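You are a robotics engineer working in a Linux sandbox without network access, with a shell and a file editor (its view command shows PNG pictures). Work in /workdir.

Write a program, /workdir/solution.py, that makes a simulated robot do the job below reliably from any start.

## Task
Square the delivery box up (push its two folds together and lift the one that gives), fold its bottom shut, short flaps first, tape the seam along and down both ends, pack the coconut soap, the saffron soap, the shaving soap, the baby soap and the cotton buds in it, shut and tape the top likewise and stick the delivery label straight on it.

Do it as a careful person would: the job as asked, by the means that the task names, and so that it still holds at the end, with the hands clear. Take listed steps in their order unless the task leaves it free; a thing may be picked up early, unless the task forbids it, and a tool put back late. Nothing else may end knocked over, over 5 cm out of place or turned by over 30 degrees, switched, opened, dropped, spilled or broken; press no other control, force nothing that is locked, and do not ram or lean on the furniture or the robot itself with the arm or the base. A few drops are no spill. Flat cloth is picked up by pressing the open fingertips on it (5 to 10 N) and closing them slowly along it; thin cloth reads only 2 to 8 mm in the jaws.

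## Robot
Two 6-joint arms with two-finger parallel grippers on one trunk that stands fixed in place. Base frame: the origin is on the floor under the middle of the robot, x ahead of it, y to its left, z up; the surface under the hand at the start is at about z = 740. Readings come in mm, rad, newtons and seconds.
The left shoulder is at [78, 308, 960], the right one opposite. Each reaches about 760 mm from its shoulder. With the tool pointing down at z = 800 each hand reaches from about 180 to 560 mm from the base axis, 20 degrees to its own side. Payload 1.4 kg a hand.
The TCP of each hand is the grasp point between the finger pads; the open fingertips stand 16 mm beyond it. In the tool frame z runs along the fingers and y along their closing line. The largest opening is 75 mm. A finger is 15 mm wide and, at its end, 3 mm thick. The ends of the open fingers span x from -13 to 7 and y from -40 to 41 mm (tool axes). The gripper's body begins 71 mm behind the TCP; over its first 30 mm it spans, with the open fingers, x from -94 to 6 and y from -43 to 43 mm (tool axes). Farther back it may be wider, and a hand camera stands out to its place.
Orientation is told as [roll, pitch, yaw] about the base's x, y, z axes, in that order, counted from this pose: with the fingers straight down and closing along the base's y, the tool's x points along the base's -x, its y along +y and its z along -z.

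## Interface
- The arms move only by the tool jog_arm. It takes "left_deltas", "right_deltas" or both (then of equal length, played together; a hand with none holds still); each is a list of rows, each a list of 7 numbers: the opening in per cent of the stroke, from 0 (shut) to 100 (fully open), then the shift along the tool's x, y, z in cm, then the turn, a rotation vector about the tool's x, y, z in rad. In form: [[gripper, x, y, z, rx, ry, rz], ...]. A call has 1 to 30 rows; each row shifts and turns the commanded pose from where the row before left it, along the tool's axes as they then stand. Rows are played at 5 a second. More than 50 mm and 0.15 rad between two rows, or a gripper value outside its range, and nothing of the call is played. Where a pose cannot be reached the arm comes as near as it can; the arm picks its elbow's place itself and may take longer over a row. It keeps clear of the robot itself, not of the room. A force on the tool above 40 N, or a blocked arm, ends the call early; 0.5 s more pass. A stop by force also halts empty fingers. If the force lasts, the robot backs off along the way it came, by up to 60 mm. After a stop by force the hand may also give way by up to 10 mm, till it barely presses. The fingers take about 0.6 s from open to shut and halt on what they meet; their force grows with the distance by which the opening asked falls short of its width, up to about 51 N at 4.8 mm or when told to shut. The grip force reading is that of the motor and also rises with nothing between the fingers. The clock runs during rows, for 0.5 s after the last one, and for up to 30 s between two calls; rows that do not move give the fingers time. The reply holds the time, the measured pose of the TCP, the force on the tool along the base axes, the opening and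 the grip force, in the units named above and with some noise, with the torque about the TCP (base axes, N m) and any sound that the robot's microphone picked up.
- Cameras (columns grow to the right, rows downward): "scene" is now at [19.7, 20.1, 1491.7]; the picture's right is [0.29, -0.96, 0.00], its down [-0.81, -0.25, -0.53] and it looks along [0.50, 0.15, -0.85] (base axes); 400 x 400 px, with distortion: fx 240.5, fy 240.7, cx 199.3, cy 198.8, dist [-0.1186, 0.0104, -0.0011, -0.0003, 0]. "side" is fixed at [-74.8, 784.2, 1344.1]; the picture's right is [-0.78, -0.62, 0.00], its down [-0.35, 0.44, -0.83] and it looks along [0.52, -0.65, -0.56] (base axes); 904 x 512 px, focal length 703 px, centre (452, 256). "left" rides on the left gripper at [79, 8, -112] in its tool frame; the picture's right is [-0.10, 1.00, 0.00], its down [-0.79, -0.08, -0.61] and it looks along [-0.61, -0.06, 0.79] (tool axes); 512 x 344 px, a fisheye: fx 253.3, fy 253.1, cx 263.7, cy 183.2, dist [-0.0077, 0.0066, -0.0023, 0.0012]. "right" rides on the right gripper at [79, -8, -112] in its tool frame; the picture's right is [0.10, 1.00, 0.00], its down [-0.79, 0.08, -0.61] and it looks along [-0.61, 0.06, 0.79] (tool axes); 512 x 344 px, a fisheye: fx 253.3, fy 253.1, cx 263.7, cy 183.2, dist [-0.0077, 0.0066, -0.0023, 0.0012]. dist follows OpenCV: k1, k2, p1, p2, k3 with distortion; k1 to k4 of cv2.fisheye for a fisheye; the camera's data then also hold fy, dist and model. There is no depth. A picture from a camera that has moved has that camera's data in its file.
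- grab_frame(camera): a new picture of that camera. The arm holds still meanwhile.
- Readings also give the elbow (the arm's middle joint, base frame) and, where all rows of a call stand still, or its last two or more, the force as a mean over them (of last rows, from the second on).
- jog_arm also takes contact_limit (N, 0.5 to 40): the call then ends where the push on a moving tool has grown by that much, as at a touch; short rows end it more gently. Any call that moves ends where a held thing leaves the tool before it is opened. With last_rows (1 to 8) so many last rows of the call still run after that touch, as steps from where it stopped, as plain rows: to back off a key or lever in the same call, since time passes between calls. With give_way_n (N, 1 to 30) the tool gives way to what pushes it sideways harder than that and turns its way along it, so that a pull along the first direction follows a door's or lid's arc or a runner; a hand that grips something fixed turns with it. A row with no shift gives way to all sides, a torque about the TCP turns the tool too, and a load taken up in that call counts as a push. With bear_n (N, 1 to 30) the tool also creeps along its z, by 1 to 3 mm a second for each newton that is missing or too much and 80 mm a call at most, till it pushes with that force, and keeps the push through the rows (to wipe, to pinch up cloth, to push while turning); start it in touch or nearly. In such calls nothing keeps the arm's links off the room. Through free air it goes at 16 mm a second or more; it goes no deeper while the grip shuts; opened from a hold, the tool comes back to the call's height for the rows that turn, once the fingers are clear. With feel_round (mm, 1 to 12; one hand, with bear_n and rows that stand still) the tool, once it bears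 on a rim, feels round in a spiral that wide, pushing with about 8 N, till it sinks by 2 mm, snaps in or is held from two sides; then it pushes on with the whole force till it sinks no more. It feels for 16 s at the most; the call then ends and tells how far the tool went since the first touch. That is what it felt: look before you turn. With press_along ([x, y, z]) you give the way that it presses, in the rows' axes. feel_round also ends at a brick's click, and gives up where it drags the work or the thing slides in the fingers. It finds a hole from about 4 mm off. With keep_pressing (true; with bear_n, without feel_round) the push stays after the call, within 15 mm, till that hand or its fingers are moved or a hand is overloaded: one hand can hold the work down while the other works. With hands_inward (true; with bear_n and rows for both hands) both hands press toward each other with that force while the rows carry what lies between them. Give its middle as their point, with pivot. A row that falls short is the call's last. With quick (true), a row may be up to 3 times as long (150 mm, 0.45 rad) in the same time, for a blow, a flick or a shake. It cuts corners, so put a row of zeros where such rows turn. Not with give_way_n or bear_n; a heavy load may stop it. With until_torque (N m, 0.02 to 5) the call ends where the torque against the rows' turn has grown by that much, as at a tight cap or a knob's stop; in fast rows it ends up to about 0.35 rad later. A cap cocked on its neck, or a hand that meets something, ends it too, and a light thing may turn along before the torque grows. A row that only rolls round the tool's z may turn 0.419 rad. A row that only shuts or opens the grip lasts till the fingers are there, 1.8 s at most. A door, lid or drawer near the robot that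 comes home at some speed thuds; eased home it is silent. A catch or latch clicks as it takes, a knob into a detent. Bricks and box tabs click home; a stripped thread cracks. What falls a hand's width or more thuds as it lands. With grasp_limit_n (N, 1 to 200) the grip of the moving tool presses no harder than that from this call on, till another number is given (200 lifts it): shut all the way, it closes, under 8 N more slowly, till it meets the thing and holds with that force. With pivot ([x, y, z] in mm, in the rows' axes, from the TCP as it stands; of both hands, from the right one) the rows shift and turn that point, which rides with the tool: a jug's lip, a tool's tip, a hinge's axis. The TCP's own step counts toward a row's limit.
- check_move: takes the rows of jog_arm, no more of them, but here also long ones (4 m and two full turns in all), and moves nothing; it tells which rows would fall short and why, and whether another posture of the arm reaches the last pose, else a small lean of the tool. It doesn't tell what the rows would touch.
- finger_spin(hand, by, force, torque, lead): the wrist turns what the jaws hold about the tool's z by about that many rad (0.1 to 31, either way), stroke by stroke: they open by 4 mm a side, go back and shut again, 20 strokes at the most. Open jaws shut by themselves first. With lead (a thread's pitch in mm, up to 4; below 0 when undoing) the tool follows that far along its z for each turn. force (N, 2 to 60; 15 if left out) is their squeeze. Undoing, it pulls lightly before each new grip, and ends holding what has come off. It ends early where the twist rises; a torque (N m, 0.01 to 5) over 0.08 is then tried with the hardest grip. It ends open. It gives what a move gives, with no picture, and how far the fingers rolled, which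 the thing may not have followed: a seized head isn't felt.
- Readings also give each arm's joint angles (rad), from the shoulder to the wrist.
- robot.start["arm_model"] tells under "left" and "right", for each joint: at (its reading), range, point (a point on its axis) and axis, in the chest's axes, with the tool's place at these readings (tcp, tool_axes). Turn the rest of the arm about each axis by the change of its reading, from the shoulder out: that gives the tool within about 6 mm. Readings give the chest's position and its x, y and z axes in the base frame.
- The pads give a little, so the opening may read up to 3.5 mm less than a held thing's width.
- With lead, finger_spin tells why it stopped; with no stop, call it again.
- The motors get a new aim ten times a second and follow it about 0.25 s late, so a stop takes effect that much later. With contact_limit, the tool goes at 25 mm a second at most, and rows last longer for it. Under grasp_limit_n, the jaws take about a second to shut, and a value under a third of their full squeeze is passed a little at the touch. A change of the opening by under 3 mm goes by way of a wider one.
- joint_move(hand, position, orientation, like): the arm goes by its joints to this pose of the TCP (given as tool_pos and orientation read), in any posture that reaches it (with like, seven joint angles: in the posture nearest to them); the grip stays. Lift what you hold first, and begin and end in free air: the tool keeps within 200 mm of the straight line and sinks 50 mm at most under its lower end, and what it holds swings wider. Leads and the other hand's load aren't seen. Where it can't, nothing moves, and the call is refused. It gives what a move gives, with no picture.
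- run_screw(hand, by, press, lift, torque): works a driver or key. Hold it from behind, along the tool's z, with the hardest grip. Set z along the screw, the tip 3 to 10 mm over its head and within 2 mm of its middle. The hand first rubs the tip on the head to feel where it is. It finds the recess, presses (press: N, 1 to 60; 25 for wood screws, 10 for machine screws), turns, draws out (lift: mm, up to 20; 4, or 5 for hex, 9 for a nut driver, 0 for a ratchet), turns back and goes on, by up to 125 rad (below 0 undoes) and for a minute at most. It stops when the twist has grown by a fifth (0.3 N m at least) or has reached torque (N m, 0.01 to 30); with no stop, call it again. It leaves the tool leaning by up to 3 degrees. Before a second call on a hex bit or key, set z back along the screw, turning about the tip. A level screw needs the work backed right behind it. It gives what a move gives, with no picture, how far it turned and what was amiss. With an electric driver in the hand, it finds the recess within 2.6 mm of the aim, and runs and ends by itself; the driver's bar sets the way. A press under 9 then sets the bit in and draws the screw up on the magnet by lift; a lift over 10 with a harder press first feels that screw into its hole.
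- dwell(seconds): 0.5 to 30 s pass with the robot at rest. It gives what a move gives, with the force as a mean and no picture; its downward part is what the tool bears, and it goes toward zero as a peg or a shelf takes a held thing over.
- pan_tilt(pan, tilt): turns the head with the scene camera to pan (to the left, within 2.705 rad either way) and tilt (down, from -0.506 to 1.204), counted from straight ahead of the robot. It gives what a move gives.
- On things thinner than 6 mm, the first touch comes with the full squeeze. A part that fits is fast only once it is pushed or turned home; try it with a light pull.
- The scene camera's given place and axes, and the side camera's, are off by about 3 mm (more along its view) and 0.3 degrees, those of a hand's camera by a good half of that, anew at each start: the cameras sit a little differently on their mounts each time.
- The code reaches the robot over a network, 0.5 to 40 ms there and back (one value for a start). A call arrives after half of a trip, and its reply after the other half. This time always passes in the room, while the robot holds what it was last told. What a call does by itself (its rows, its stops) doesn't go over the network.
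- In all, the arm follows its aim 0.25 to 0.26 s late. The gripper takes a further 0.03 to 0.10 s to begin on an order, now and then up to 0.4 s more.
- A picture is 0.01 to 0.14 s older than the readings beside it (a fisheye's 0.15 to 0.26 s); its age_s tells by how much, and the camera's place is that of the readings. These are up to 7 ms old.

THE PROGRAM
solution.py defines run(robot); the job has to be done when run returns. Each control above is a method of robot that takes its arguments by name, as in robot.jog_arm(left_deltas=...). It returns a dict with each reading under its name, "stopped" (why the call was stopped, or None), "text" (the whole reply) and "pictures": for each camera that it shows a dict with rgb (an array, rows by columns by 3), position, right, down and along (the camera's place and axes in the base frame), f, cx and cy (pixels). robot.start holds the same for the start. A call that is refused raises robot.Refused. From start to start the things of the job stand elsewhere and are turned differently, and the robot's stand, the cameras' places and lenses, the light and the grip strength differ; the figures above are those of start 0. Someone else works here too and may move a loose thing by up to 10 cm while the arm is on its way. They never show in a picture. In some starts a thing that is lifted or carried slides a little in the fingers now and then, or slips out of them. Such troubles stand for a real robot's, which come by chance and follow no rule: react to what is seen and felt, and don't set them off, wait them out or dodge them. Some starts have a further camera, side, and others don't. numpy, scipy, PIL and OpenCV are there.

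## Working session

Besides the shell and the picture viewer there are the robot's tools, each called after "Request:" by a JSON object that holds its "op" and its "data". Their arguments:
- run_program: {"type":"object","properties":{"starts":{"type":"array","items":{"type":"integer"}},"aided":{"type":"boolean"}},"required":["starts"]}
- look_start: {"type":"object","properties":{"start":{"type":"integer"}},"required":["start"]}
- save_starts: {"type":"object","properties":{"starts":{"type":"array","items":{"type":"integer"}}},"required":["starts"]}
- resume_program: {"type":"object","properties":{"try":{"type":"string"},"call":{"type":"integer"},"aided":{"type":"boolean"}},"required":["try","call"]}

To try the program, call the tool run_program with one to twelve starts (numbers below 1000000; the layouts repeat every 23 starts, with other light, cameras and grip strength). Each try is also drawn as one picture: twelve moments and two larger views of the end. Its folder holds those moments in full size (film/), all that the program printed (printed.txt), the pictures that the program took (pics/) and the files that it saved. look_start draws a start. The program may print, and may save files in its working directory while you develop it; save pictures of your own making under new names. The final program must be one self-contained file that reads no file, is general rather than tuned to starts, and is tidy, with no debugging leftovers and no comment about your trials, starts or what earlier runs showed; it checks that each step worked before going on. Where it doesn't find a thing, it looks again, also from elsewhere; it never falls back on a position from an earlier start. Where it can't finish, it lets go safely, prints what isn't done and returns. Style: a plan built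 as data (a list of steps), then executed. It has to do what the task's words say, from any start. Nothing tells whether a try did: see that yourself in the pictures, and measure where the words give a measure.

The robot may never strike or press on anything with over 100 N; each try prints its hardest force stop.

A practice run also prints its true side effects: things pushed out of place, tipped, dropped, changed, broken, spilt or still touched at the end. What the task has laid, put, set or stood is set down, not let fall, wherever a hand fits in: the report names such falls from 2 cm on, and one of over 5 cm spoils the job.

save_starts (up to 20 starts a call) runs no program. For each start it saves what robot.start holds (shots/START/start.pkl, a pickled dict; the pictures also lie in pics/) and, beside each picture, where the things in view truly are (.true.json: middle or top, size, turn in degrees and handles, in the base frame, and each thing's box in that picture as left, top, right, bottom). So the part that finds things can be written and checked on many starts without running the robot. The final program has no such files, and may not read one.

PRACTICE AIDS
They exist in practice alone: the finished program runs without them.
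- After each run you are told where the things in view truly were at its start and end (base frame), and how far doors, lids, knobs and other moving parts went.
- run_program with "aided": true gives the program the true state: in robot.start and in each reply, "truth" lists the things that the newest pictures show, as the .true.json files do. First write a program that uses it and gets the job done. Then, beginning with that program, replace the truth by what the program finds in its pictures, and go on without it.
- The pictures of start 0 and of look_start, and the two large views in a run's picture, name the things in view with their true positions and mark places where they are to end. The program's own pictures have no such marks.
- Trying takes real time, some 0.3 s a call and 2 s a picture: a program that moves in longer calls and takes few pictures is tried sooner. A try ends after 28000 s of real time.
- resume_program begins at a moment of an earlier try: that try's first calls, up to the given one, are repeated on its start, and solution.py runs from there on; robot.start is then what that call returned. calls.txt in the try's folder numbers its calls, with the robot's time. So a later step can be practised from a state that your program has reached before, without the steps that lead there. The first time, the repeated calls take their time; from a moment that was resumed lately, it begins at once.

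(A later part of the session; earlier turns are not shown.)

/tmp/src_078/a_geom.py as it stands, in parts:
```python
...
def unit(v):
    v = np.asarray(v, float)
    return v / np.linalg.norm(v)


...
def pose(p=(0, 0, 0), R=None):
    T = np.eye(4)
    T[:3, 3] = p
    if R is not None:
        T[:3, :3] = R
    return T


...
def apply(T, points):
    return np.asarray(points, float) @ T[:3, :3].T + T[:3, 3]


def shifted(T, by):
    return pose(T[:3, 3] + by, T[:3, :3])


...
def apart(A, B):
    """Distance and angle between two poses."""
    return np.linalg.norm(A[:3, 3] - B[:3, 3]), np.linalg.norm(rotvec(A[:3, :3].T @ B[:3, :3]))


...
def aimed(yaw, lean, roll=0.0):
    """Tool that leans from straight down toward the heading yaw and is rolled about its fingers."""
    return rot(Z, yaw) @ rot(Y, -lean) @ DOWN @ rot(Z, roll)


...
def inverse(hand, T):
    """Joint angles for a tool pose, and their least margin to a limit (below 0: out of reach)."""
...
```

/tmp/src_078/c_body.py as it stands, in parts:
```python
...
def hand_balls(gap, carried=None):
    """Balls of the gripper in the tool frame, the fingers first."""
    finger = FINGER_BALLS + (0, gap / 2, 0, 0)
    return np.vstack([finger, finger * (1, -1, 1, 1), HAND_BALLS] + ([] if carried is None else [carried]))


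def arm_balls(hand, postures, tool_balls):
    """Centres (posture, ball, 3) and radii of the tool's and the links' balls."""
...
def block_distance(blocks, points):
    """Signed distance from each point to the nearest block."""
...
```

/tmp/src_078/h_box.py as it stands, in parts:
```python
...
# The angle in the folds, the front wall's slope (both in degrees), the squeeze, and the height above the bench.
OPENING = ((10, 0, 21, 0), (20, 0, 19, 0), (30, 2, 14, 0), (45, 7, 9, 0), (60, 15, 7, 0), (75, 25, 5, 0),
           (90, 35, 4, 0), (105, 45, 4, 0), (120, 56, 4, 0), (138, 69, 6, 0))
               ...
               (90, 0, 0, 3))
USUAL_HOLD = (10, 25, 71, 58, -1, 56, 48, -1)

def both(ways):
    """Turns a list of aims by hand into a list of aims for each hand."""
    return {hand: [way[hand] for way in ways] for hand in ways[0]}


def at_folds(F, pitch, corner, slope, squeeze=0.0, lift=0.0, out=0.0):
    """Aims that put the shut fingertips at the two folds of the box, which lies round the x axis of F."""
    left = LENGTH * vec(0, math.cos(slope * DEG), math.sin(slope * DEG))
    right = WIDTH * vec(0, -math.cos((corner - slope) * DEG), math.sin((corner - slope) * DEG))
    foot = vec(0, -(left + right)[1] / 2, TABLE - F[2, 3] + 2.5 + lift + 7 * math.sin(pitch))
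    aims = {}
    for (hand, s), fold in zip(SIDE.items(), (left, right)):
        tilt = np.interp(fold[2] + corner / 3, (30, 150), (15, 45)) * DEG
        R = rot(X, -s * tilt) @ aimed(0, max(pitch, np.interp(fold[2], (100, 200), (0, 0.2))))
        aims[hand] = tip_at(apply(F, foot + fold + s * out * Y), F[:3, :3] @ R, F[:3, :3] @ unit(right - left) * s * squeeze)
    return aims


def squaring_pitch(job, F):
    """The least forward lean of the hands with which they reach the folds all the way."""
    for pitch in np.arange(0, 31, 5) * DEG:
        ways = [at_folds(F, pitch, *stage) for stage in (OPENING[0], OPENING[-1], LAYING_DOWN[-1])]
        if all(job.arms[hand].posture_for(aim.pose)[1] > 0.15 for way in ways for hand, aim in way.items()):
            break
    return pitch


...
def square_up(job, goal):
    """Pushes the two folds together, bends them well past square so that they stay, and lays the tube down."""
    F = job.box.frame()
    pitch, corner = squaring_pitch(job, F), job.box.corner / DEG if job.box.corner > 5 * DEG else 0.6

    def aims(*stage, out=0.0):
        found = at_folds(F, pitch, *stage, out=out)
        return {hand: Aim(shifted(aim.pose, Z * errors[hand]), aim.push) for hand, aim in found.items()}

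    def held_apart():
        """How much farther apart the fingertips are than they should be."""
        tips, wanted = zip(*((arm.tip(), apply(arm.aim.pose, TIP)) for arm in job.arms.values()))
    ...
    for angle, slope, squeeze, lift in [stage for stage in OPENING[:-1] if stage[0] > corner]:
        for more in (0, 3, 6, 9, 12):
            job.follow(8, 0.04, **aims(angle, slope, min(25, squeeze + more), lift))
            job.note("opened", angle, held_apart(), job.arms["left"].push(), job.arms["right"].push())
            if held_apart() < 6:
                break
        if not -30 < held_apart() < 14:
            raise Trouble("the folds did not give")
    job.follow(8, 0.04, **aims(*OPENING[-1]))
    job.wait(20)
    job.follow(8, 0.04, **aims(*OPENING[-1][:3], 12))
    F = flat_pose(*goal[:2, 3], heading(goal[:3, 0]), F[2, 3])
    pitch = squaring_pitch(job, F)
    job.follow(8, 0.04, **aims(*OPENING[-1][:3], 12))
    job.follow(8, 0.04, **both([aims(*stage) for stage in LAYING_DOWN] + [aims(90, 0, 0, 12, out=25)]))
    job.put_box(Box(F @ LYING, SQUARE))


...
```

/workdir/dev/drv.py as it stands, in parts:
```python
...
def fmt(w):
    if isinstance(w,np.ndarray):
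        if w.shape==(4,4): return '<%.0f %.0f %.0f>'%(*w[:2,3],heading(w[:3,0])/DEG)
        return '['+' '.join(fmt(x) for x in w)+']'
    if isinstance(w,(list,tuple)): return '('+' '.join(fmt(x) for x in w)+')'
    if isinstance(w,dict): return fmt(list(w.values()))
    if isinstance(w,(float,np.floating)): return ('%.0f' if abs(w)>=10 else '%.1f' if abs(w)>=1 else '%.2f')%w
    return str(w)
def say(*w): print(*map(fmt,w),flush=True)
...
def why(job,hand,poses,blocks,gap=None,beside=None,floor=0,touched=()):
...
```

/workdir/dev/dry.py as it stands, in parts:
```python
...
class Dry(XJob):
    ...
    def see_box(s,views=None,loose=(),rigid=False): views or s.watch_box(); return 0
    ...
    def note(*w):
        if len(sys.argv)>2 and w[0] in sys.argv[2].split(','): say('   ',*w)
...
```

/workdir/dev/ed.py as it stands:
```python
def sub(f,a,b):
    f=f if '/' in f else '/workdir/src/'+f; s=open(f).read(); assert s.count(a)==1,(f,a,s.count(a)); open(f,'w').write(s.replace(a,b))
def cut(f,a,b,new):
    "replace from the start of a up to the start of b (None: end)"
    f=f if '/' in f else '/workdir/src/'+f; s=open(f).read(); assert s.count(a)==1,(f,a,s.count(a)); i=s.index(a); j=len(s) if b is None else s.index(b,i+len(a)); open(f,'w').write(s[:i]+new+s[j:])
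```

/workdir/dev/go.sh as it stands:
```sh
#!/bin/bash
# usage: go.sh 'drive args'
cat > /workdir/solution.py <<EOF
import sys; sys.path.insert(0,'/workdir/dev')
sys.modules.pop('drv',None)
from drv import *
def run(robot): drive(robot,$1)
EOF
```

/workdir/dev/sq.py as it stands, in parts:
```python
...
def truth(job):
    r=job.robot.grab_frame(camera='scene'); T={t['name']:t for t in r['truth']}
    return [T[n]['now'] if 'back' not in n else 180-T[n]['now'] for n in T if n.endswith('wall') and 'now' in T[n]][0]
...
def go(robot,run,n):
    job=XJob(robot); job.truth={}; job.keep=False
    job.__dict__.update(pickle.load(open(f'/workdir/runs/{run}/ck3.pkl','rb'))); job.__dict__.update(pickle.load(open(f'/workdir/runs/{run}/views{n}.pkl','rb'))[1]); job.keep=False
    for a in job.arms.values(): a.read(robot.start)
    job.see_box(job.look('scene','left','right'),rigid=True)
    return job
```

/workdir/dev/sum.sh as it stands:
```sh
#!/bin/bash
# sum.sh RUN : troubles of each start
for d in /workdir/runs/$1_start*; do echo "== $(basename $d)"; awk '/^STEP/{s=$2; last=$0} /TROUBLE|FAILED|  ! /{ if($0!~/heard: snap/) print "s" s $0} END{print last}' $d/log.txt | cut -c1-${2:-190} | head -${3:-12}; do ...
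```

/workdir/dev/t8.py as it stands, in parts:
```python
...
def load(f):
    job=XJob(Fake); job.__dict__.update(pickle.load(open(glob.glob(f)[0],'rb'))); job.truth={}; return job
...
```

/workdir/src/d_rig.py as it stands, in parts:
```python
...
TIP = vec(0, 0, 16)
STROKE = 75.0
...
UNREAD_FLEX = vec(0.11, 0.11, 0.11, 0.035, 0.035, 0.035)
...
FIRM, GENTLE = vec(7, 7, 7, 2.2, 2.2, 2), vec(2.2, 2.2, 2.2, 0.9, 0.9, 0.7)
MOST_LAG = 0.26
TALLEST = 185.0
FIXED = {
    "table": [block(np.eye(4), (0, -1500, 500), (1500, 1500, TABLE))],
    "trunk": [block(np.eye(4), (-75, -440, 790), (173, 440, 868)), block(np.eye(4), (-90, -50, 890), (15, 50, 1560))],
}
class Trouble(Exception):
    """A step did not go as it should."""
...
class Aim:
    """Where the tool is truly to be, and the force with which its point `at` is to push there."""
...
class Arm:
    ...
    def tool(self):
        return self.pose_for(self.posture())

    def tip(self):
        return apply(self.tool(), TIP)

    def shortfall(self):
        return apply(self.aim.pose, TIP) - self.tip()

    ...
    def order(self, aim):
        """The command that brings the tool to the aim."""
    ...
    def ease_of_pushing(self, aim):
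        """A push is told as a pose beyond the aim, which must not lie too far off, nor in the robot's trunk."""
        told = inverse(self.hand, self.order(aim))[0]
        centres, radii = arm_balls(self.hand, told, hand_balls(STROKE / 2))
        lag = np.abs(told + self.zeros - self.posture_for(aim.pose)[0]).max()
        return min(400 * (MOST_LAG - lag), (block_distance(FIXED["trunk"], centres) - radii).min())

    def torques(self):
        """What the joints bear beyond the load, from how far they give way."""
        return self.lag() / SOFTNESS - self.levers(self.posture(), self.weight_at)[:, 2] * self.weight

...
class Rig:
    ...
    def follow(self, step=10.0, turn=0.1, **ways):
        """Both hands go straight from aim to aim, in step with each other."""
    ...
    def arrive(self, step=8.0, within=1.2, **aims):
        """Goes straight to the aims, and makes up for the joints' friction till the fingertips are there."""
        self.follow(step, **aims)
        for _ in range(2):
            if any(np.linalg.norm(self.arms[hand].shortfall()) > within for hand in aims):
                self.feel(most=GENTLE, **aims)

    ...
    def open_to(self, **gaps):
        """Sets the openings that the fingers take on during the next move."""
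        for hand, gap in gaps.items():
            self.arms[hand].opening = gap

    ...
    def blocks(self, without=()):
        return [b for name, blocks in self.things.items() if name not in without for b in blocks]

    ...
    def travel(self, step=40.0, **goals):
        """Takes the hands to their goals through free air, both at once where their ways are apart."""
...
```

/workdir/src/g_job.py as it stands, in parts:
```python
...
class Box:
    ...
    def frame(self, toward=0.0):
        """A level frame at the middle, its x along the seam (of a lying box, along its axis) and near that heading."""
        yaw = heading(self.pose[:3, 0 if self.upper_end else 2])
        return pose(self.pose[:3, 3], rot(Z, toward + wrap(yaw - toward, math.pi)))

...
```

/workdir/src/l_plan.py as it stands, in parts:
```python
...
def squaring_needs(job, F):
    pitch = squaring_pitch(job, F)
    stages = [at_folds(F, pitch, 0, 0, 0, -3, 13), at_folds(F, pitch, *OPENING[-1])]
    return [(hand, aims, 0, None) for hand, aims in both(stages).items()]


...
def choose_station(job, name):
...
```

Request:
{"op": "resume_program", "data": {"try": "081_start1", "call": 123, "aided": true}}

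```text
start 1: the program ran to its end; ended at 402 s after 205 calls; force stops 1, the hardest at 40 N; side effects: none; picture: runs/083_start1/film.png
truly, at the start (base frame, mm): coconut soap middle [384.0, 319.0, 766.0], turned 113.0 degrees; delivery box inside top [399.0, 158.0, 813.0], turned -103.0 degrees; saffron soap middle [418.0, 403.0, 766.0], turned -161.0 degrees; shaving soap middle [573.0, 329.0, 760.0], turned 111.0 degrees; baby soap middle [315.0, 277.0, 764.0], turned 85.0 degrees; cotton buds middle [610.0, 434.0, 762.0], turned -81.0 degrees; delivery label middle [422.0, -207.0, 815.0], turned -84.0 degrees; delivery box back bottom flap middle [327.0, 31.0, 751.0], turned to 0.0 degrees (shut 90.0, open 0.0); delivery box right bottom flap middle [324.0, 1.0, 744.0], turned to -0.0 degrees (shut 90.0, open 0.0); delivery box back wall middle [411.0, 11.0, 751.0], turned to 178.0 degrees (shut 90.0, open 0.0); delivery box left bottom flap middle [369.0, 196.0, 748.0], turned to 0.0 degrees (shut 90.0, open 0.0); delivery box right wall middle [404.0, -18.0, 744.0], turned to 2.0 degrees (shut 90.0, open 0.0); delivery box front bottom flap middle [358.0, 167.0, 742.0], turned to 0.0 degrees (shut 90.0, open 0.0); delivery box left wall middle [449.0, 177.0, 748.0], turned to 2.0 degrees (shut 90.0, open 0.0); delivery box back top flap middle [495.0, -8.0, 751.0], turned to 0.0 degrees (shut 90.0, open 0.0); display hook middle [402.0, 492.0, 751.0], turned -87.0 degrees
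truly, at the end (base frame, mm): coconut soap middle [317.0, 388.0, 766.0], turned 103.0 degrees; delivery box inside top [331.0, 106.0, 813.0], turned -89.0 degrees; saffron soap middle [417.0, 404.0, 766.0], turned -162.0 degrees; shaving soap middle [573.0, 329.0, 760.0], turned 111.0 degrees; baby soap middle [332.0, 476.0, 764.0], turned 130.0 degrees; cotton buds middle [610.0, 434.0, 762.0], turned -81.0 degrees; delivery label middle [423.0, -211.0, 815.0], turned -83.0 degrees; delivery box left wall middle [375.0, 137.0, 748.0], turned to 2.0 degrees (shut 90.0, open 0.0); delivery box left bottom flap middle [292.0, 135.0, 748.0], turned to 0.0 degrees (shut 90.0, open 0.0); label feeder middle [460.0, -207.0, 777.0], turned -83.0 degrees; delivery box left top flap middle [457.0, 138.0, 748.0], turned to -0.1 degrees (shut 90.0, open 0.0); delivery box right wall middle [379.0, -64.0, 744.0], turned to 2.0 degrees (shut 90.0, open 0.0); delivery box front bottom flap middle [289.0, 105.0, 742.0], turned to 0.1 degrees (shut 90.0, open 0.0); delivery box back wall middle [378.0, -33.0, 751.0], turned to 178.0 degrees (shut 90.0, open 0.0); delivery box right bottom flap middle [296.0, -65.0, 744.0], turned to 0.2 degrees (shut 90.0, open 0.0); delivery box front top flap middle [462.0, 108.0, 742.0], turned to 0.3 degrees (shut 90.0, open 0.0)
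truly, parts that move: delivery box back bottom flap turns from 90 (shut) to 0 (open) degrees: 0 at the start, 0 to 0 on the way, 0 at the end; delivery box right bottom flap turns from 90 (shut) to 0 (open) degrees: -0 at the start, -0 to 0.2 on the way, 0.2 at the end; delivery box back wall turns from 90 (shut) to 0 (open) degrees: 178 at the start, 178 to 178 on the way, 178 at the end; delivery box left bottom flap turns from 90 (shut) to 0 (open) degrees: 0 at the start, 0 to 0 on the way, 0 at the end; delivery box right wall turns from 90 (shut) to 0 (open) degrees: 2 at the start, 2 to 2 on the way, 2 at the end; delivery box front bottom flap turns from 90 (shut) to 0 (open) degrees: 0 at the start, 0 to 0.1 on the way, 0.1 at the end; delivery box left wall turns from 90 (shut) to 0 (open) degrees: 2 at the start, 2 to 2 on the way, 2 at the end; delivery box back top flap turns from 90 (shut) to 0 (open) degrees: 0 at the start, 0 to 0.1 on the way, 0.1 at the end
tilt 35 35 bench (2.1 1.7)
1 -4 sag (0.83 -1.1) corner 2.0 2.0 d 344 1.0
1 -2 sag (1.5 -1.7) corner 2.0 2.0 d 345 1.1
1 0 sag (19 4.2) corner 2.0 2.0 d 167 0.50
1 2 sag (8.0 25) corner 2.0 2.0 d 167 0.50
3 -2 sag (20 18) corner 2.0 2.0 d 168 -1.6
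3 0 sag (21 18) corner 2.0 2.0 d 169 -0.52
tilt 25 25 bench (2.1 18)
1 -4 stopped in row 4 (right hand): the force on the tool passed its limit at 40 N (the readings are from after the stop); the commanded pose is now the measured one
tilt 15 15 bench (1.7 19)
1 -4 sag (8.6 7.7) corner 2.0 2.0 d 188 2.4
1 -2 sag (14 9.0) corner 2.0 2.0 d 129 -1.1
1 0 sag (13 12) corner 2.0 2.0 d 127 1.9
1 2 sag (12 15) corner 2.0 2.0 d 130 -1.7
3 -2 sag (13 10) corner 2.0 2.0 d 126 1.6
3 0 sag (13 15) corner 2.0 2.0 d 128 0.25
```

```bash
cd /workdir; cat >> dev/sq.py <<'E'
def skids(F,pitch,tilt,gaps,corner,squeeze=0.,out=0.,lift=0.,down=0.):
    left=LENGTH*Y; right=WIDTH*vec(0,-math.cos(corner*DEG),math.sin(corner*DEG))
    foot=vec(0,-(left+right)[1]/2,TABLE-F[2,3]+lift+7*math.sin(pitch)); A={}
    for (hand,s),fold,g in zip(SIDE.items(),(left,right-4.9*Z),gaps):
        R=rot(X,-s*tilt*DEG)@aimed(0,pitch); at=TIP-s*(g/2+3)*Y*np.sign(R[1,1])
        A[hand]=Aim(pose(apply(F,foot+fold+s*out*Y+((g+6)*math.sin(tilt*DEG)+.7)*Z),F[:3,:3]@R)@pose(-at),F[:3,:3]@unit(right-left)*s*squeeze-down*Z,at)
    return A
def trial2(job,pitch,tilt,GS,force=23):
    fresh=True
    for gaps in GS:
        F=job.box.frame(); f=lambda *a,**k: skids(F,pitch,tilt,gaps,*a,**k)
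        d=lambda: math.dist(*[apply(a.tool(),a.aim.at) for a in job.arms.values()])
        sag=lambda: [-a.shortfall()[2] for a in job.arms.values()]
        job.open_to(left=gaps[0],right=gaps[1])
        if fresh: job.travel(**f(2,0,6,25))
        fresh=False
        try:
            job.arrive(4,**f(2,0,5,8)); job.follow(4,**both([f(2,0,5),f(2,0,5,0,3)])); s0=sag()
            job.follow(4,**f(2,8,0,0,3)); s=sag(); d0=d()
            if d0<330: raise Trouble('over '+fmt([-a.shortfall() for a in job.arms.values()]))
            job.follow(8,.04,**both([f(2,14,0,0,2),f(2,force)])); s2=sag(); d1=d(); c0=truth(job)
            job.follow(8,.04,**f(11,force)); c=truth(job)
            say(gaps,'sag',s0,s,s2,'corner',c0,c,'d',d0-340,d1-340,d()-340)
            job.follow(8,.04,**both([f(2,5),f(2,0,0,2),f(2,0,6,8)]))
        except Trouble as x:
            say(gaps,x); job.follow(**{h:shifted(a.tool(),30*Z) for h,a in job.arms.items()}); job.see_box(); fresh=True
    job.follow(**f(2,0,6,25))
E
cat > solution.py <<'E'
import sys; sys.path.insert(0,'/workdir/dev')
for m in ('drv','sq'): sys.modules.pop(m,None)
from sq import *
def run(robot):
    job=go(robot,'081_start1',123)
    trial2(job,0,15,[(0,12),(0,18),(6,18),(0,24),(6,24),(0,30),(6,30),(12,27),(0,36)])
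E
```

```text
(no output)
```

Request:
{"op": "resume_program", "data": {"try": "081_start1", "call": 123, "aided": true}}

```text
start 1: the program ran to its end; ended at 324 s after 97 calls; force stops 0; side effects: none; picture: runs/084_start1/film.png
truly, at the start (base frame, mm): coconut soap middle [384.0, 319.0, 766.0], turned 113.0 degrees; delivery box inside top [399.0, 158.0, 813.0], turned -103.0 degrees; saffron soap middle [418.0, 403.0, 766.0], turned -161.0 degrees; shaving soap middle [573.0, 329.0, 760.0], turned 111.0 degrees; baby soap middle [315.0, 277.0, 764.0], turned 85.0 degrees; cotton buds middle [610.0, 434.0, 762.0], turned -81.0 degrees; delivery label middle [422.0, -207.0, 815.0], turned -84.0 degrees; delivery box back bottom flap middle [327.0, 31.0, 751.0], turned to 0.0 degrees (shut 90.0, open 0.0); delivery box right bottom flap middle [324.0, 1.0, 744.0], turned to -0.0 degrees (shut 90.0, open 0.0); delivery box back wall middle [411.0, 11.0, 751.0], turned to 178.0 degrees (shut 90.0, open 0.0); delivery box left bottom flap middle [369.0, 196.0, 748.0], turned to 0.0 degrees (shut 90.0, open 0.0); delivery box right wall middle [404.0, -18.0, 744.0], turned to 2.0 degrees (shut 90.0, open 0.0); delivery box front bottom flap middle [358.0, 167.0, 742.0], turned to 0.0 degrees (shut 90.0, open 0.0); delivery box left wall middle [449.0, 177.0, 748.0], turned to 2.0 degrees (shut 90.0, open 0.0); delivery box back top flap middle [495.0, -8.0, 751.0], turned to 0.0 degrees (shut 90.0, open 0.0); display hook middle [402.0, 492.0, 751.0], turned -87.0 degrees
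truly, at the end (base frame, mm): delivery box middle [390.0, 168.0, 742.0], turned -91.0 degrees; coconut soap middle [317.0, 388.0, 766.0], turned 103.0 degrees; delivery box inside top [346.0, 168.0, 813.0], turned -91.0 degrees; saffron soap middle [418.0, 403.0, 766.0], turned -161.0 degrees; shaving soap middle [573.0, 329.0, 760.0], turned 111.0 degrees; baby soap middle [332.0, 476.0, 764.0], turned 130.0 degrees; cotton buds middle [610.0, 434.0, 762.0], turned -81.0 degrees; delivery label middle [422.0, -207.0, 815.0], turned -84.0 degrees; delivery box right wall middle [389.0, -2.0, 744.0], turned to 2.0 degrees (shut 90.0, open 0.0); delivery box left wall middle [391.0, 198.0, 748.0], turned to 2.0 degrees (shut 90.0, open 0.0); delivery box right top flap middle [471.0, -3.0, 744.0], turned to 0.2 degrees (shut 90.0, open 0.0); delivery box back wall middle [389.0, 28.0, 751.0], turned to 178.0 degrees (shut 90.0, open 0.0); delivery box left top flap middle [473.0, 197.0, 748.0], turned to 0.1 degrees (shut 90.0, open 0.0); delivery box right bottom flap middle [306.0, -1.0, 744.0], turned to 0.3 degrees (shut 90.0, open 0.0); label feeder middle [459.0, -204.0, 777.0], turned -84.0 degrees; delivery box left bottom flap middle [308.0, 199.0, 748.0], turned to -0.0 degrees (shut 90.0, open 0.0)
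truly, parts that move: delivery box back bottom flap turns from 90 (shut) to 0 (open) degrees: 0 at the start, 0 to 0.1 on the way, 0.1 at the end; delivery box right bottom flap turns from 90 (shut) to 0 (open) degrees: -0 at the start, -0 to 0.3 on the way, 0.3 at the end; delivery box back wall turns from 90 (shut) to 0 (open) degrees: 178 at the start, 170.4 to 178 on the way, 178 at the end; delivery box left bottom flap turns from 90 (shut) to 0 (open) degrees: 0 at the start, 0 to 0 on the way, -0 at the end; delivery box right wall turns from 90 (shut) to 0 (open) degrees: 2 at the start, 2 to 2 on the way, 2 at the end; delivery box front bottom flap turns from 90 (shut) to 0 (open) degrees: 0 at the start, 0 to 0.4 on the way, 0.4 at the end; delivery box left wall turns from 90 (shut) to 0 (open) degrees: 2 at the start, 2 to 9.7 on the way, 2 at the end; delivery box back top flap turns from 90 (shut) to 0 (open) degrees: 0 at the start, 0 to 0.1 on the way, 0.1 at the end
(0 12) sag (-0.15 0.14) (0.59 0.44) (0.61 0.82) corner 2.0 2.0 d 0.56 -0.14 0.70
(0 18) sag (-0.47 0.12) (0.43 -0.12) (0.66 -0.23) corner 2.3 8.8 d 0.44 -0.09 -0.44
(6 18) over ([-0.56 -7.0 0.90] [2.1 12 3.4])
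(0 24) sag (-0.04 -0.18) (0.12 0.44) (0.57 0.57) corner 2.0 9.7 d 0.27 -0.55 -1.0
(6 24) sag (0.45 0.16) (0.70 -0.12) (1.3 -0.95) corner 2.0 8.0 d 1.6 -0.22 0.04
(0 30) sag (-0.16 -0.27) (0.49 0.10) (0.50 -0.07) corner 2.2 8.9 d 0.47 -0.62 -0.31
(6 30) sag (0.09 0.11) (0.49 0.43) (0.71 -0.08) corner 2.0 8.4 d 0.78 -0.28 0.47
(12 27) sag (-0.06 -0.03) (0.96 0.78) (1.3 0.14) corner 2.0 9.1 d 1.4 0.05 -0.39
(0 36) over ([-1.3 -16 0.57] [3.1 21 2.8])
```

```bash
cd /workdir; dev/py - <<'E'
from ed import *
sub('d_rig.py','MOST_LAG = 0.26\n','MOST_LAG = vec(122, 0.48)\n')
cut('d_rig.py','        told = inverse(self.hand, self.order(aim))[0]\n','    def torques','''        told = self.order(aim)
        centres, radii = arm_balls(self.hand, inverse(self.hand, told)[0], hand_balls(STROKE / 2))
        lag = vec(*apart(told, self.order(Aim(aim.pose)))) / (1 + UNREAD_FLEX.mean())
        return min(150 * (1 - (lag / MOST_LAG).max()), (block_distance(FIXED["trunk"], centres) - radii).min())

''')
cut('h_box.py','def at_folds(','def squaring_pitch','''def at_folds(F, pitch, corner, slope, squeeze=0.0, lift=0.0, out=0.0, down=0.0, gaps=SKID_GAPS):
    """Aims that put the edge of each hand's inner fingertip on a fold of the box, which lies round the x axis of F."""
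    left = LENGTH * vec(0, math.cos(slope * DEG), math.sin(slope * DEG))
    right = WIDTH * vec(0, -math.cos((corner - slope) * DEG), math.sin((corner - slope) * DEG))
    foot = vec(0, -(left + right)[1] / 2, TABLE - F[2, 3] + 3.2 + lift + 7 * math.sin(pitch))
    aims = {}
    for (hand, s), fold, least in zip(SIDE.items(), (left, right), (21, 15)):
        tilt = np.interp(fold[2] + corner / 3, (30, 150), (least, 45)) * DEG
        R = rot(X, -s * tilt) @ aimed(0, max(pitch, np.interp(fold[2], (100, 200), (0, 0.2))))
        edge = TIP - s * (gaps[hand] / 2 + 3) * Y
        aims[hand] = Aim(pose(apply(F, foot + fold + s * out * Y), F[:3, :3] @ R) @ pose(-edge),
                         F[:3, :3] @ unit(right - left) * s * squeeze - down * Z, edge)
    return aims


''')
sub('h_box.py','OPENING = ((10, 0, 21, 0), (20, 0, 19, 0),','OPENING = ((10, 0, 23, 0), (20, 0, 20, 0),')
sub('h_box.py','USUAL_HOLD = ','''# A flat box opens only when pushed right on its creases: with these openings, the outer fingertips resting on the
# bench hold the inner ones at that height.
SKID_GAPS = {"left": 0, "right": 23}
USUAL_HOLD = ''')
cut('h_box.py','''    pitch, corner = squaring_pitch(job, F), job.box.corner / DEG if''','''    job.follow(8, 0.04, **aims(*OPENING[-1]))\n''','''    pitch, corner = squaring_pitch(job, F), (job.box.corner if job.box.corner > 6 * DEG else FLAT) / DEG
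    gaps = {**SKID_GAPS, "right": SKID_GAPS["right"] + (0, 5, -4)[job.failures % 3]}

    def aims(*stage, **options):
        return at_folds(F, pitch, *stage, gaps=gaps, **options)

    def held_apart():
        """How much farther apart the fingertips are than they should be."""
        tips, wanted = zip(*((arm.tip(), apply(arm.aim.pose, TIP)) for arm in job.arms.values()))
        return math.dist(*tips) - math.dist(*wanted)

    job.open_to(**gaps)
    job.travel(**aims(corner, 0, 0, 25, out=7))
    job.arrive(4, **aims(corner, 0, 0, 8 * (corner < 6), out=7))
    if corner < 6:
        job.follow(4, **both([aims(corner, 0, out=7), aims(corner, 0, out=7, down=3)]))
        job.follow(4, **aims(corner, 0, 8, down=3))
        job.note("squeeze", pitch / DEG, [-arm.shortfall() for arm in job.arms.values()])
        if held_apart() < -12:
            raise Trouble("a fingertip slid over its fold")
        job.follow(**both([aims(corner, 0, 14, down=2), aims(corner, 0, OPENING[0][2])]))
    for angle, slope, squeeze, lift in [stage for stage in OPENING[:-1] if stage[0] > corner]:
        for force in np.linspace(squeeze, min(25, squeeze + 10), 3):
            job.follow(8, 0.04, **aims(angle, slope, force, lift))
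            job.note("|", angle, held_apart())
            if held_apart() < 3:
                break
        if not -34 < held_apart() < 9:
            job.follow(8, 0.04, **both([aims(corner, 0, min(8, squeeze)), aims(corner, 0)]))
            raise Trouble("the folds did not give")
''')
sub('l_plan.py','''    stages = [at_folds(F, pitch, 0, 0, 0, -3, 13), at_folds(F, pitch, *OPENING[-1])]
    return [(hand, aims, 0, None) for hand, aims in both(stages).items()]''','''    stages = [at_folds(F, pitch, 0, 0, 0, 0, 8), at_folds(F, pitch, *OPENING[0]), at_folds(F, pitch, *OPENING[-1])]
    return [(hand, aims, SKID_GAPS[hand], None) for hand, aims in both(stages).items()]''')
E
grep -n "^FLAT\|FLAT =" src/*.py; cat > /tmp/q.py <<'E'
from t8 import *
print(aimed(0,0))
for k in (2,6,13,3,5):
    job=load(f'/workdir/runs/081_start{k}/ck1.pkl'); t=time.time(); choose_station(job,'squaring'); F=job.stations['squaring']; solids = job.blocks(["box", "table", *GOODS])
    say(k,time.time()-t,[why(job,h,a,solids,g,None,0,FIXED['table']) for h,a,g,c in squaring_needs(job,F)],[job.arms[h].ease_of_pushing(a[1]) for h,a,g,c in squaring_needs(job,F)])
E
dev/py /tmp/q.py
```

```text
src/b_model.py:14:FLAT = 2.2 * DEG
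[[-1.  0.  0.]
 [ 0.  1.  0.]
 [ 0.  0. -1.]]
   57 station squaring 10 [358 69 0.25]
2 1.7 (l 51:clutter/48 58:clutter/48 81:q5 r 27:feeder/53 47:feeder/53 87:q5) (29 24)
   57 station squaring 0.26 [455 108 1.6]
6 2.1 (l 44:clutter/82 52:clutter/82 74:q4 r 6:feeder/41 28:feeder/37 58:reach) (22 5.7)
   57 station squaring 6.9 [458 88 -0.12]
13 2.1 (l 75:clutter/82 79:q4 77:q5 r 10:feeder/45 32:feeder/36 77:reach) (21 9.8)
   56 station squaring -0.39 [387 152 12]
3 2.0 (l 66:trunk/62 68:trunk/62 79:q5 r 8:feeder/53 29:feeder/35 62:reach) (25 8.4)
   57 station squaring 12 [340 114 5.7]
5 1.9 (l 42:trunk/62 42:trunk/62 79:q5 r 32:feeder/15 32:feeder/20 89:q5) (26 16)
```

```bash
cd /workdir; dev/py - <<'E'
from ed import *
sub('h_box.py','(30, 150), (least, 45))','(6, 28, 150), (least, 23, 45))')
sub('h_box.py','job.follow(**both([aims(corner, 0, 14, down=2), aims(corner, 0, OPENING[0][2])]))','job.follow(**both([aims(corner, 0, 14, down=2), aims(corner, 0, 18)]))')
E
dev/py /tmp/q.py | tail -10; for s in 1 2 3 5 6 13; do echo $s $(stat -c %y runs/081_start$s/ck0.pkl | cut -c12-19) $(stat -c %y runs/081_start$s/log.txt | cut -c12-19) $(grep -c grab runs/081_start$s/calls.txt) $(grep cpu runs/081_start$s/log.txt | awk '{s+=$2} END{print s}'); done; for i in $(seq 0 29); do echo -n "$i:$(stat -c %y runs/081_start1/ck$i.pkl | cut -c15-19) "; done; dev/sum.sh 081 | head -12
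```

```text
   57 station squaring 10 [357 67 0.15]
2 1.4 (l 52:clutter/48 59:clutter/48 81:q5 r 26:feeder/53 31:feeder/53 87:q5) (29 38)
   57 station squaring 7.8 [463 119 0.81]
6 1.9 (l 27:clutter/82 36:clutter/82 67:q4 r 15:feeder/41 22:feeder/41 50:reach) (18 15)
   57 station squaring 13 [466 96 1.1]
13 1.7 (l 64:clutter/82 74:clutter/82 76:q4 r 16:feeder/45 23:feeder/45 62:reach) (20 19)
   56 station squaring 7.6 [402 167 7.2]
3 1.9 (l 62:clutter/44 67:clutter/44 72:q4 r 16:feeder/49 23:feeder/49 62:reach) (21 17)
   57 station squaring 13 [348 104 -0.08]
5 1.6 (l 73:trunk/62 73:trunk/62 77:q5 r 20:feeder/34 20:feeder/34 88:feeder/34) (24 27)
1 01:39:55 02:14:45 190 139.48
2 01:39:52 01:50:21 61 37.3
3 01:40:59 01:51:10 64 31.4
5 01:39:56 01:50:43 61 33
6 01:39:57 01:49:34 62 37.7
13 01:40:58 01:49:16 57 28.6
0:39:55 1:42:49 2:42:57 3:44:29 4:48:58 5:49:43 6:50:43 7:52:30 8:54:00 9:55:19 10:56:20 11:57:05 12:57:27 13:58:17 14:59:25 15:00:15 16:01:10 17:03:27 18:04:26 19:06:06 20:07:05 21:08:59 22:09:55 23:10:51 24:11:39 25:12:27 26:12:48 27:14:33 28:14:42 29:14:45 == 081_start1
s3   150 TROUBLE the folds did not give square_box:131 square_up:106 
s3   195 TROUBLE the folds did not give square_box:131 square_up:106 
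STEP 29 call 980 t 1592: end 
== 081_start13
s3   151 TROUBLE the folds did not give square_box:131 square_up:106 
s3   195 TROUBLE the folds did not give square_box:131 square_up:106 
s3   230 TROUBLE the folds did not give square_box:131 square_up:106 
s3   276 TROUBLE the folds did not give square_box:131 square_up:106 
s3FAILED step 3 call 276: Trouble('the folds did not give') attempt:230 square_box:131 square_up:106 
STEP 3 call 111 t 183: square the box up 
== 081_start2
```

```bash
cd /workdir; (dev/py dev/dry.py [16] > /tmp/o1 2>&1 & dev/py dev/dry.py [2] > /tmp/o2 2>&1; wait; cat /tmp/o1 /tmp/o2 | cut -c1-220); dev/go.sh "ck=('081_start1',3),keep=True,tries=4,last=4"
```

```text
16 ok calls 550 pics 161 t 1100 cpu 56 {}
2 ok calls 523 pics 153 t 1072 cpu 56 {}
```

Request:
{"op": "resume_program", "data": {"try": "081_start1", "call": 108, "aided": true}}

```text
start 1: the program ran to its end; ended at 293 s after 52 calls; force stops 0; side effects: none; picture: runs/085_start1/film.png
truly, at the start (base frame, mm): coconut soap middle [384.0, 319.0, 766.0], turned 113.0 degrees; delivery box inside top [399.0, 158.0, 813.0], turned -103.0 degrees; saffron soap middle [418.0, 403.0, 766.0], turned -161.0 degrees; shaving soap middle [573.0, 329.0, 760.0], turned 111.0 degrees; baby soap middle [315.0, 277.0, 764.0], turned 85.0 degrees; cotton buds middle [610.0, 434.0, 762.0], turned -81.0 degrees; delivery label middle [422.0, -207.0, 815.0], turned -84.0 degrees; delivery box back bottom flap middle [327.0, 31.0, 751.0], turned to 0.0 degrees (shut 90.0, open 0.0); delivery box right bottom flap middle [324.0, 1.0, 744.0], turned to -0.0 degrees (shut 90.0, open 0.0); delivery box back wall middle [411.0, 11.0, 751.0], turned to 178.0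 degrees (shut 90.0, open 0.0); delivery box left bottom flap middle [369.0, 196.0, 748.0], turned to 0.0 degrees (shut 90.0, open 0.0); delivery box right wall middle [404.0, -18.0, 744.0], turned to 2.0 degrees (shut 90.0, open 0.0); delivery box front bottom flap middle [358.0, 167.0, 742.0], turned to 0.0 degrees (shut 90.0, open 0.0); delivery box left wall middle [449.0, 177.0, 748.0], turned to 2.0 degrees (shut 90.0, open 0.0); delivery box back top flap middle [495.0, -8.0, 751.0], turned to 0.0 degrees (shut 90.0, open 0.0); display hook middle [402.0, 492.0, 751.0], turned -87.0 degrees
truly, at the end (base frame, mm): delivery box middle [322.0, 80.0, 861.0], turned -90.0 degrees; coconut soap middle [317.0, 388.0, 766.0], turned 103.0 degrees; delivery box inside top [394.0, 80.0, 906.0], turned -90.0 degrees; saffron soap middle [418.0, 403.0, 766.0], turned -161.0 degrees; shaving soap middle [573.0, 329.0, 760.0], turned 111.0 degrees; baby soap middle [332.0, 476.0, 764.0], turned 130.0 degrees; cotton buds middle [610.0, 434.0, 762.0], turned -81.0 degrees; delivery label middle [422.0, -207.0, 815.0], turned -84.0 degrees; delivery box left bottom flap middle [394.0, 180.0, 944.0], turned to 0.0 degrees (shut 90.0, open 0.0); delivery box front bottom flap middle [322.0, 80.0, 948.0], turned to 0.1 degrees (shut 90.0, open 0.0); delivery box left wall middle [394.0, 180.0, 861.0], turned to 88.1 degrees (shut 90.0, open 0.0); delivery box right bottom flap middle [395.0, -23.0, 944.0], turned to 1.4 degrees (shut 90.0, open 0.0); delivery box left top flap middle [393.0, 180.0, 779.0], turned to 0.8 degrees (shut 90.0, open 0.0); delivery box back bottom flap middle [466.0, 77.0, 948.0], turned to 0.0 degrees (shut 90.0, open 0.0); delivery box right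 wall middle [395.0, -24.0, 861.0], turned to 88.1 degrees (shut 90.0, open 0.0); delivery box front top flap middle [323.0, 80.0, 775.0], turned to 0.8 degrees (shut 90.0, open 0.0)
truly, parts that move: delivery box back bottom flap turns from 90 (shut) to 0 (open) degrees: 0 at the start, 0 to 0 on the way, 0 at the end; delivery box right bottom flap turns from 90 (shut) to 0 (open) degrees: -0 at the start, -0 to 3.4 on the way, 1.4 at the end; delivery box back wall turns from 90 (shut) to 0 (open) degrees: 178 at the start, 45 to 178 on the way, 91.9 at the end; delivery box left bottom flap turns from 90 (shut) to 0 (open) degrees: 0 at the start, 0 to 0 on the way, 0 at the end; delivery box right wall turns from 90 (shut) to 0 (open) degrees: 2 at the start, 2 to 135 on the way, 88.1 at the end; delivery box front bottom flap turns from 90 (shut) to 0 (open) degrees: 0 at the start, 0 to 0.1 on the way, 0.1 at the end; delivery box left wall turns from 90 (shut) to 0 (open) degrees: 2 at the start, 2 to 135 on the way, 88.1 at the end; delivery box back top flap turns from 90 (shut) to 0 (open) degrees: 0 at the start, 0 to 0 on the way, 0 at the end
done 160 293
```

```bash
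cd /workdir; cut -c1-260 runs/085*/log.txt
```

```text
STEP 3 call 108 t 174: square the box up 
   113 box 0.96 [-1 1 0 4] | err [0 0 4] c=2 
   123 box 0.91 [6 -3 1 4] | err [2 0 4] c=2 
   129 squeeze 0.00 ([-0.19 -1.4 0.40] [-1.3 -1.7 -0.22]) | 10 0.38 | 20 2.1 | 30 1.9 | 45 2.3 | 60 -1.3 | 75 -2.6 | 90 -6.3 | 105 -13 | 120 -5.1 
   150 box 0.86 [-6 -27 -3 91] | err [1 -2 0] c=92 
   cpu 3.1 
STEP 4 call 150 t 264: stand the box bottom up 
   150 tip 18 [-2.2 20 77 58 -0.80 56 49 -0.99] 
   160 box 0.89 [2 1 3 88] | err [6 0 1] c=88 
   cpu 5.5 
STEP 5 call 160 t 293: end 
```

```bash
cd /workdir; dev/go.sh "keep=True,tries=4"; rm -rf /tmp/src_086; cp -r src /tmp/src_086; df -h /workdir | tail -1; free -g | head -2; du -sh runs/081_start1
```

```text
/dev/vda        252G  6.0G   76G   8% /
               total        used        free      shared  buff/cache   available
Mem:               3           0           3           0           0           3
328M	runs/081_start1
```

Request:
{"op": "run_program", "data": {"starts": [2,3,5,6,13,7,9,16,18,19,21,22], "aided": true}}

```text
start 2: the program ran to its end; ended at 1125 s after 718 calls; force stops 0; side effects: order buds broken; order buds is still touched; picture: runs/086_start2/film.png
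truly, at the start (base frame, mm): delivery box middle [360.0, 50.0, 742.0], turned -90.0 degrees; coconut soap middle [253.0, 331.0, 766.0], turned -146.0 degrees; delivery box inside top [315.0, 50.0, 813.0], turned -90.0 degrees; saffron soap middle [289.0, 202.0, 766.0], turned -11.0 degrees; shaving soap middle [432.0, 225.0, 760.0], turned -2.0 degrees; baby soap middle [539.0, 99.0, 764.0], turned -176.0 degrees; cotton buds middle [503.0, 281.0, 762.0], turned -71.0 degrees; delivery label middle [263.0, -285.0, 815.0], turned -90.0 degrees; delivery box back bottom flap middle [274.0, -90.0, 751.0], turned to 0.0 degrees (shut 90.0, open 0.0); delivery box back wall middle [360.0, -90.0, 751.0], turned to 178.0 degrees (shut 90.0, open 0.0); delivery box front bottom flap middle [274.0, 50.0, 742.0], turned to 0.0 degrees (shut 90.0, open 0.0); delivery box left bottom flap middle [278.0, 80.0, 748.0], turned to 0.0 degrees (shut 90.0, open 0.0); delivery box left wall middle [360.0, 80.0, 748.0], turned to 2.0 degrees (shut 90.0, open 0.0); delivery box back top flap middle [446.0, -90.0, 751.0], turned to 0.0 degrees (shut 90.0, open 0.0); label feeder middle [301.0, -285.0, 777.0], turned -90.0 degrees; delivery box front top flap middle [446.0, 50.0, 742.0], turned to 0.0 degrees (shut 90.0, open 0.0)
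truly, at the end (base frame, mm): delivery box middle [331.0, 86.0, 792.0], turned 69.0 degrees; coconut soap middle [369.0, 126.0, 773.0], turned 68.0 degrees; delivery box inside top [398.0, 60.0, 748.0], turned 69.0 degrees; saffron soap middle [460.0, 91.0, 773.0], turned -109.0 degrees; shaving soap middle [402.0, 12.0, 767.0], turned 68.0 degrees; baby soap middle [416.0, 109.0, 771.0], turned 69.0 degrees; cotton buds middle [488.0, 276.0, 762.0], turned -67.0 degrees; delivery label middle [263.0, -285.0, 815.0], turned -90.0 degrees; red price ticket middle [415.0, 385.0, 755.0], turned -87.0 degrees; delivery box right wall middle [436.0, 156.0, 792.0], turned to 88.9 degrees (shut 90.0, open 0.0); square upright middle [505.0, 425.0, 828.0], turned -90.0 degrees; delivery box right top flap middle [436.0, 156.0, 875.0], turned to 0.0 degrees (shut 90.0, open 0.0); upright holder middle [505.0, 455.0, 755.0], turned -90.0 degrees; thumb nut middle [415.0, 455.0, 747.0], turned -90.0 degrees; display hook middle [302.0, 390.0, 751.0], turned -85.0 degrees; square upright middle [505.0, 485.0, 828.0], turned -90.0 degrees
truly, parts that move: delivery box back bottom flap turns from 90 (shut) to 0 (open) degrees: 0 at the start, -1.5 to 90.3 on the way, 90 at the end; delivery box back wall turns from 90 (shut) to 0 (open) degrees: 178 at the start, 45 to 178 on the way, 91.1 at the end; delivery box front bottom flap turns from 90 (shut) to 0 (open) degrees: 0 at the start, 0 to 90.3 on the way, 90.1 at the end; delivery box left bottom flap turns from 90 (shut) to 0 (open) degrees: 0 at the start, 0 to 141.6 on the way, 89.8 at the end; delivery box left wall turns from 90 (shut) to 0 (open) degrees: 2 at the start, 2 to 135 on the way, 88.9 at the end; delivery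 box back top flap turns from 90 (shut) to 0 (open) degrees: 0 at the start, -0.4 to 1.4 on the way, 1.3 at the end; delivery box front top flap turns from 90 (shut) to 0 (open) degrees: 0 at the start, -1.5 to 1.7 on the way, -0.3 at the end; delivery box left top flap turns from 90 (shut) to 0 (open) degrees: 0 at the start, 0 to 0.6 on the way, 0.5 at the end
FAILED step 17 call 718:

start 3: the program ran to its end; ended at 1192 s after 740 calls; force stops 0; side effects: order carton back is still touched; picture: runs/086_start3/film.png
truly, at the start (base frame, mm): delivery box middle [456.0, 154.0, 742.0], turned -72.0 degrees; coconut soap middle [397.0, 326.0, 766.0], turned 149.0 degrees; delivery box inside top [414.0, 140.0, 814.0], turned -72.0 degrees; saffron soap middle [521.0, 324.0, 766.0], turned -137.0 degrees; shaving soap middle [620.0, 418.0, 760.0], turned 144.0 degrees; baby soap middle [467.0, 402.0, 764.0], turned -5.0 degrees; cotton buds middle [623.0, 218.0, 762.0], turned -128.0 degrees; delivery label middle [390.0, -182.0, 815.0], turned -75.0 degrees; delivery box back bottom flap middle [418.0, -6.0, 750.0], turned to 0.0 degrees (shut 90.0, open 0.0); delivery box front bottom flap middle [374.0, 127.0, 742.0], turned to 0.0 degrees (shut 90.0, open 0.0); delivery box left bottom flap middle [368.0, 157.0, 748.0], turned to 0.0 degrees (shut 90.0, open 0.0); delivery box left wall middle [447.0, 183.0, 748.0], turned to 2.0 degrees (shut 90.0, open 0.0); display hook middle [402.0, 492.0, 751.0], turned -87.0 degrees; label feeder middle [427.0, -172.0, 777.0], turned -75.0 degrees; delivery box back wall middle [500.0, 21.0, 750.0], turned to 178.0 degrees (shut 90.0, open 0.0); delivery box left top flap middle [525.0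, 208.0, 748.0], turned to 0.0 degrees (shut 90.0, open 0.0)
truly, at the end (base frame, mm): coconut soap middle [474.0, 155.0, 816.0], turned 107.0 degrees; delivery box inside top [450.0, 95.0, 813.0], turned -71.0 degrees; saffron soap middle [460.0, 150.0, 758.0], turned 109.0 degrees; shaving soap middle [483.0, 59.0, 760.0], turned 109.0 degrees; baby soap middle [457.0, 153.0, 787.0], turned -71.0 degrees; cotton buds middle [629.0, 218.0, 762.0], turned -123.0 degrees; delivery label middle [390.0, -182.0, 815.0], turned -75.0 degrees; delivery box back wall middle [492.0, 108.0, 885.0], turned to 90.3 degrees (shut 90.0, open 0.0); delivery box back bottom flap middle [444.0, 92.0, 850.0], turned to 89.8 degrees (shut 90.0, open 0.0); delivery box left bottom flap middle [426.0, 156.0, 813.0], turned to 89.7 degrees (shut 90.0, open 0.0); delivery box right bottom flap middle [468.0, 31.0, 814.0], turned to 89.7 degrees (shut 90.0, open 0.0); delivery box front bottom flap middle [444.0, 93.0, 777.0], turned to 89.9 degrees (shut 90.0, open 0.0); delivery box back top flap middle [574.0, 136.0, 886.0], turned to -0.8 degrees (shut 90.0, open 0.0); delivery box left wall middle [459.0, 205.0, 814.0], turned to 89.7 degrees (shut 90.0, open 0.0); delivery box right wall middle [524.0, 12.0, 814.0], turned to 89.7 degrees (shut 90.0, open 0.0); delivery box left top flap middle [537.0, 232.0, 814.0], turned to -1.4 degrees (shut 90.0, open 0.0)
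truly, parts that move: delivery box back bottom flap turns from 90 (shut) to 0 (open) degrees: 0 at the start, -1.5 to 90.3 on the way, 89.8 at the end; delivery box front bottom flap turns from 90 (shut) to 0 (open) degrees: 0 at the start, 0 to 90.3 on the way, 89.9 at the end; delivery box left bottom flap turns from 90 (shut) to 0 (open) degrees: 0 at the start, 0 to 144.9 on the way, 89.7 at the end; delivery box left wall turns from 90 (shut) to 0 (open) degrees: 2 at the start, 2 to 135 on the way, 89.7 at the end; delivery box back wall turns from 90 (shut) to 0 (open) degrees: 178 at the start, 45 to 178 on the way, 90.3 at the end; delivery box left top flap turns from 90 (shut) to 0 (open) degrees: 0 at the start, -6.4 to 0.1 on the way, -1.4 at the end; delivery box right wall turns from 90 (shut) to 0 (open) degrees: 2 at the start, 2 to 135 on the way, 89.7 at the end; delivery box back top flap turns from 90 (shut) to 0 (open) degrees: 0 at the start, -1.8 to 1.1 on the way, -0.8 at the end
FAILED step 17 call 740:

start 5: the program ran to its end; ended at 782 s after 445 calls; force stops 0; side effects: order gun is still touched; picture: runs/086_start5/film.png
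truly, at the start (base frame, mm): delivery box middle [307.0, 164.0, 742.0], turned -93.0 degrees; coconut soap middle [260.0, 342.0, 766.0], turned 88.0 degrees; delivery box inside top [262.0, 166.0, 813.0], turned -93.0 degrees; saffron soap middle [519.0, 413.0, 766.0], turned -18.0 degrees; shaving soap middle [389.0, 353.0, 760.0], turned 97.0 degrees; baby soap middle [497.0, 189.0, 764.0], turned 84.0 degrees; cotton buds middle [505.0, 324.0, 762.0], turned 47.0 degrees; delivery label middle [219.0, -145.0, 815.0], turned -89.0 degrees; delivery box back wall middle [300.0, 24.0, 751.0], turned to 178.0 degrees (shut 90.0, open 0.0); delivery box back bottom flap middle [214.0, 28.0, 751.0], turned to 0.0 degrees (shut 90.0, open 0.0); display hook middle [302.0, 492.0, 751.0], turned -87.0 degrees; delivery box back top flap middle [387.0, 20.0, 751.0], turned to 0.0 degrees (shut 90.0, open 0.0); delivery box front bottom flap middle [220.0, 168.0, 742.0], turned to 0.0 degrees (shut 90.0, open 0.0); delivery box left wall middle [308.0, 194.0, 748.0], turned to 2.0 degrees (shut 90.0, open 0.0); delivery box left bottom flap middle [226.0, 198.0, 748.0], turned to 0.0 degrees (shut 90.0, open 0.0); red price ticket middle [415.0, 485.0, 755.0], turned -87.0 degrees
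truly, at the end (base frame, mm): delivery box middle [423.0, 41.0, 861.0], turned 20.0 degrees; coconut soap middle [257.0, 350.0, 766.0], turned -131.0 degrees; delivery box inside top [398.0, 109.0, 906.0], turned 20.0 degrees; saffron soap middle [519.0, 413.0, 766.0], turned -18.0 degrees; shaving soap middle [418.0, 391.0, 760.0], turned 139.0 degrees; baby soap middle [309.0, 435.0, 764.0], turned -99.0 degrees; cotton buds middle [505.0, 324.0, 762.0], turned 47.0 degrees; delivery label middle [219.0, -145.0, 815.0], turned -89.0 degrees; delivery box right bottom flap middle [462.0, 133.0, 908.0], turned to 89.9 degrees (shut 90.0, open 0.0); red tape gun middle [206.0, 42.0, 957.0], turned 0.0 degrees; delivery box back bottom flap middle [390.0, 144.0, 912.0], turned to 90.0 degrees (shut 90.0, open 0.0); delivery box front bottom flap middle [410.0, 75.0, 912.0], turned to 90.3 degrees (shut 90.0, open 0.0); delivery box back wall middle [378.0, 178.0, 861.0], turned to 92.1 degrees (shut 90.0, open 0.0); delivery box left bottom flap middle [339.0, 86.0, 908.0], turned to 89.9 degrees (shut 90.0, open 0.0); delivery box front top flap middle [423.0, 41.0, 775.0], turned to 0.3 degrees (shut 90.0, open 0.0); delivery box back top flap middle [378.0, 178.0, 775.0], turned to 0.1 degrees (shut 90.0, open 0.0)
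truly, parts that move: delivery box back wall turns from 90 (shut) to 0 (open) degrees: 178 at the start, 45 to 178 on the way, 92.1 at the end; delivery box back bottom flap turns from 90 (shut) to 0 (open) degrees: 0 at the start, -1.3 to 90.3 on the way, 90 at the end; delivery box back top flap turns from 90 (shut) to 0 (open) degrees: 0 at the start, -0.4 to 1.8 on the way, 0.1 at the end; delivery box front bottom flap turns from 90 (shut) to 0 (open) degrees: 0 at the start, 0 to 90.3 on the way, 90.3 at the end; delivery box left wall turns from 90 (shut) to 0 (open) degrees: 2 at the start, 2 to 135 on the way, 87.9 at the end; delivery box left bottom flap turns from 90 (shut) to 0 (open) degrees: 0 at the start, 0 to 143.6 on the way, 89.9 at the end; delivery box front top flap turns from 90 (shut) to 0 (open) degrees: 0 at the start, 0 to 1.5 on the way, 0.3 at the end; delivery box left top flap turns from 90 (shut) to 0 (open) degrees: 0 at the start, 0 to 1.2 on the way, 1 at the end
FAILED step 10 call 445:

start 6: the program ran to its end; ended at 595 s after 309 calls; force stops 1, the hardest at 40 N; side effects: none; picture: runs/086_start6/film.png
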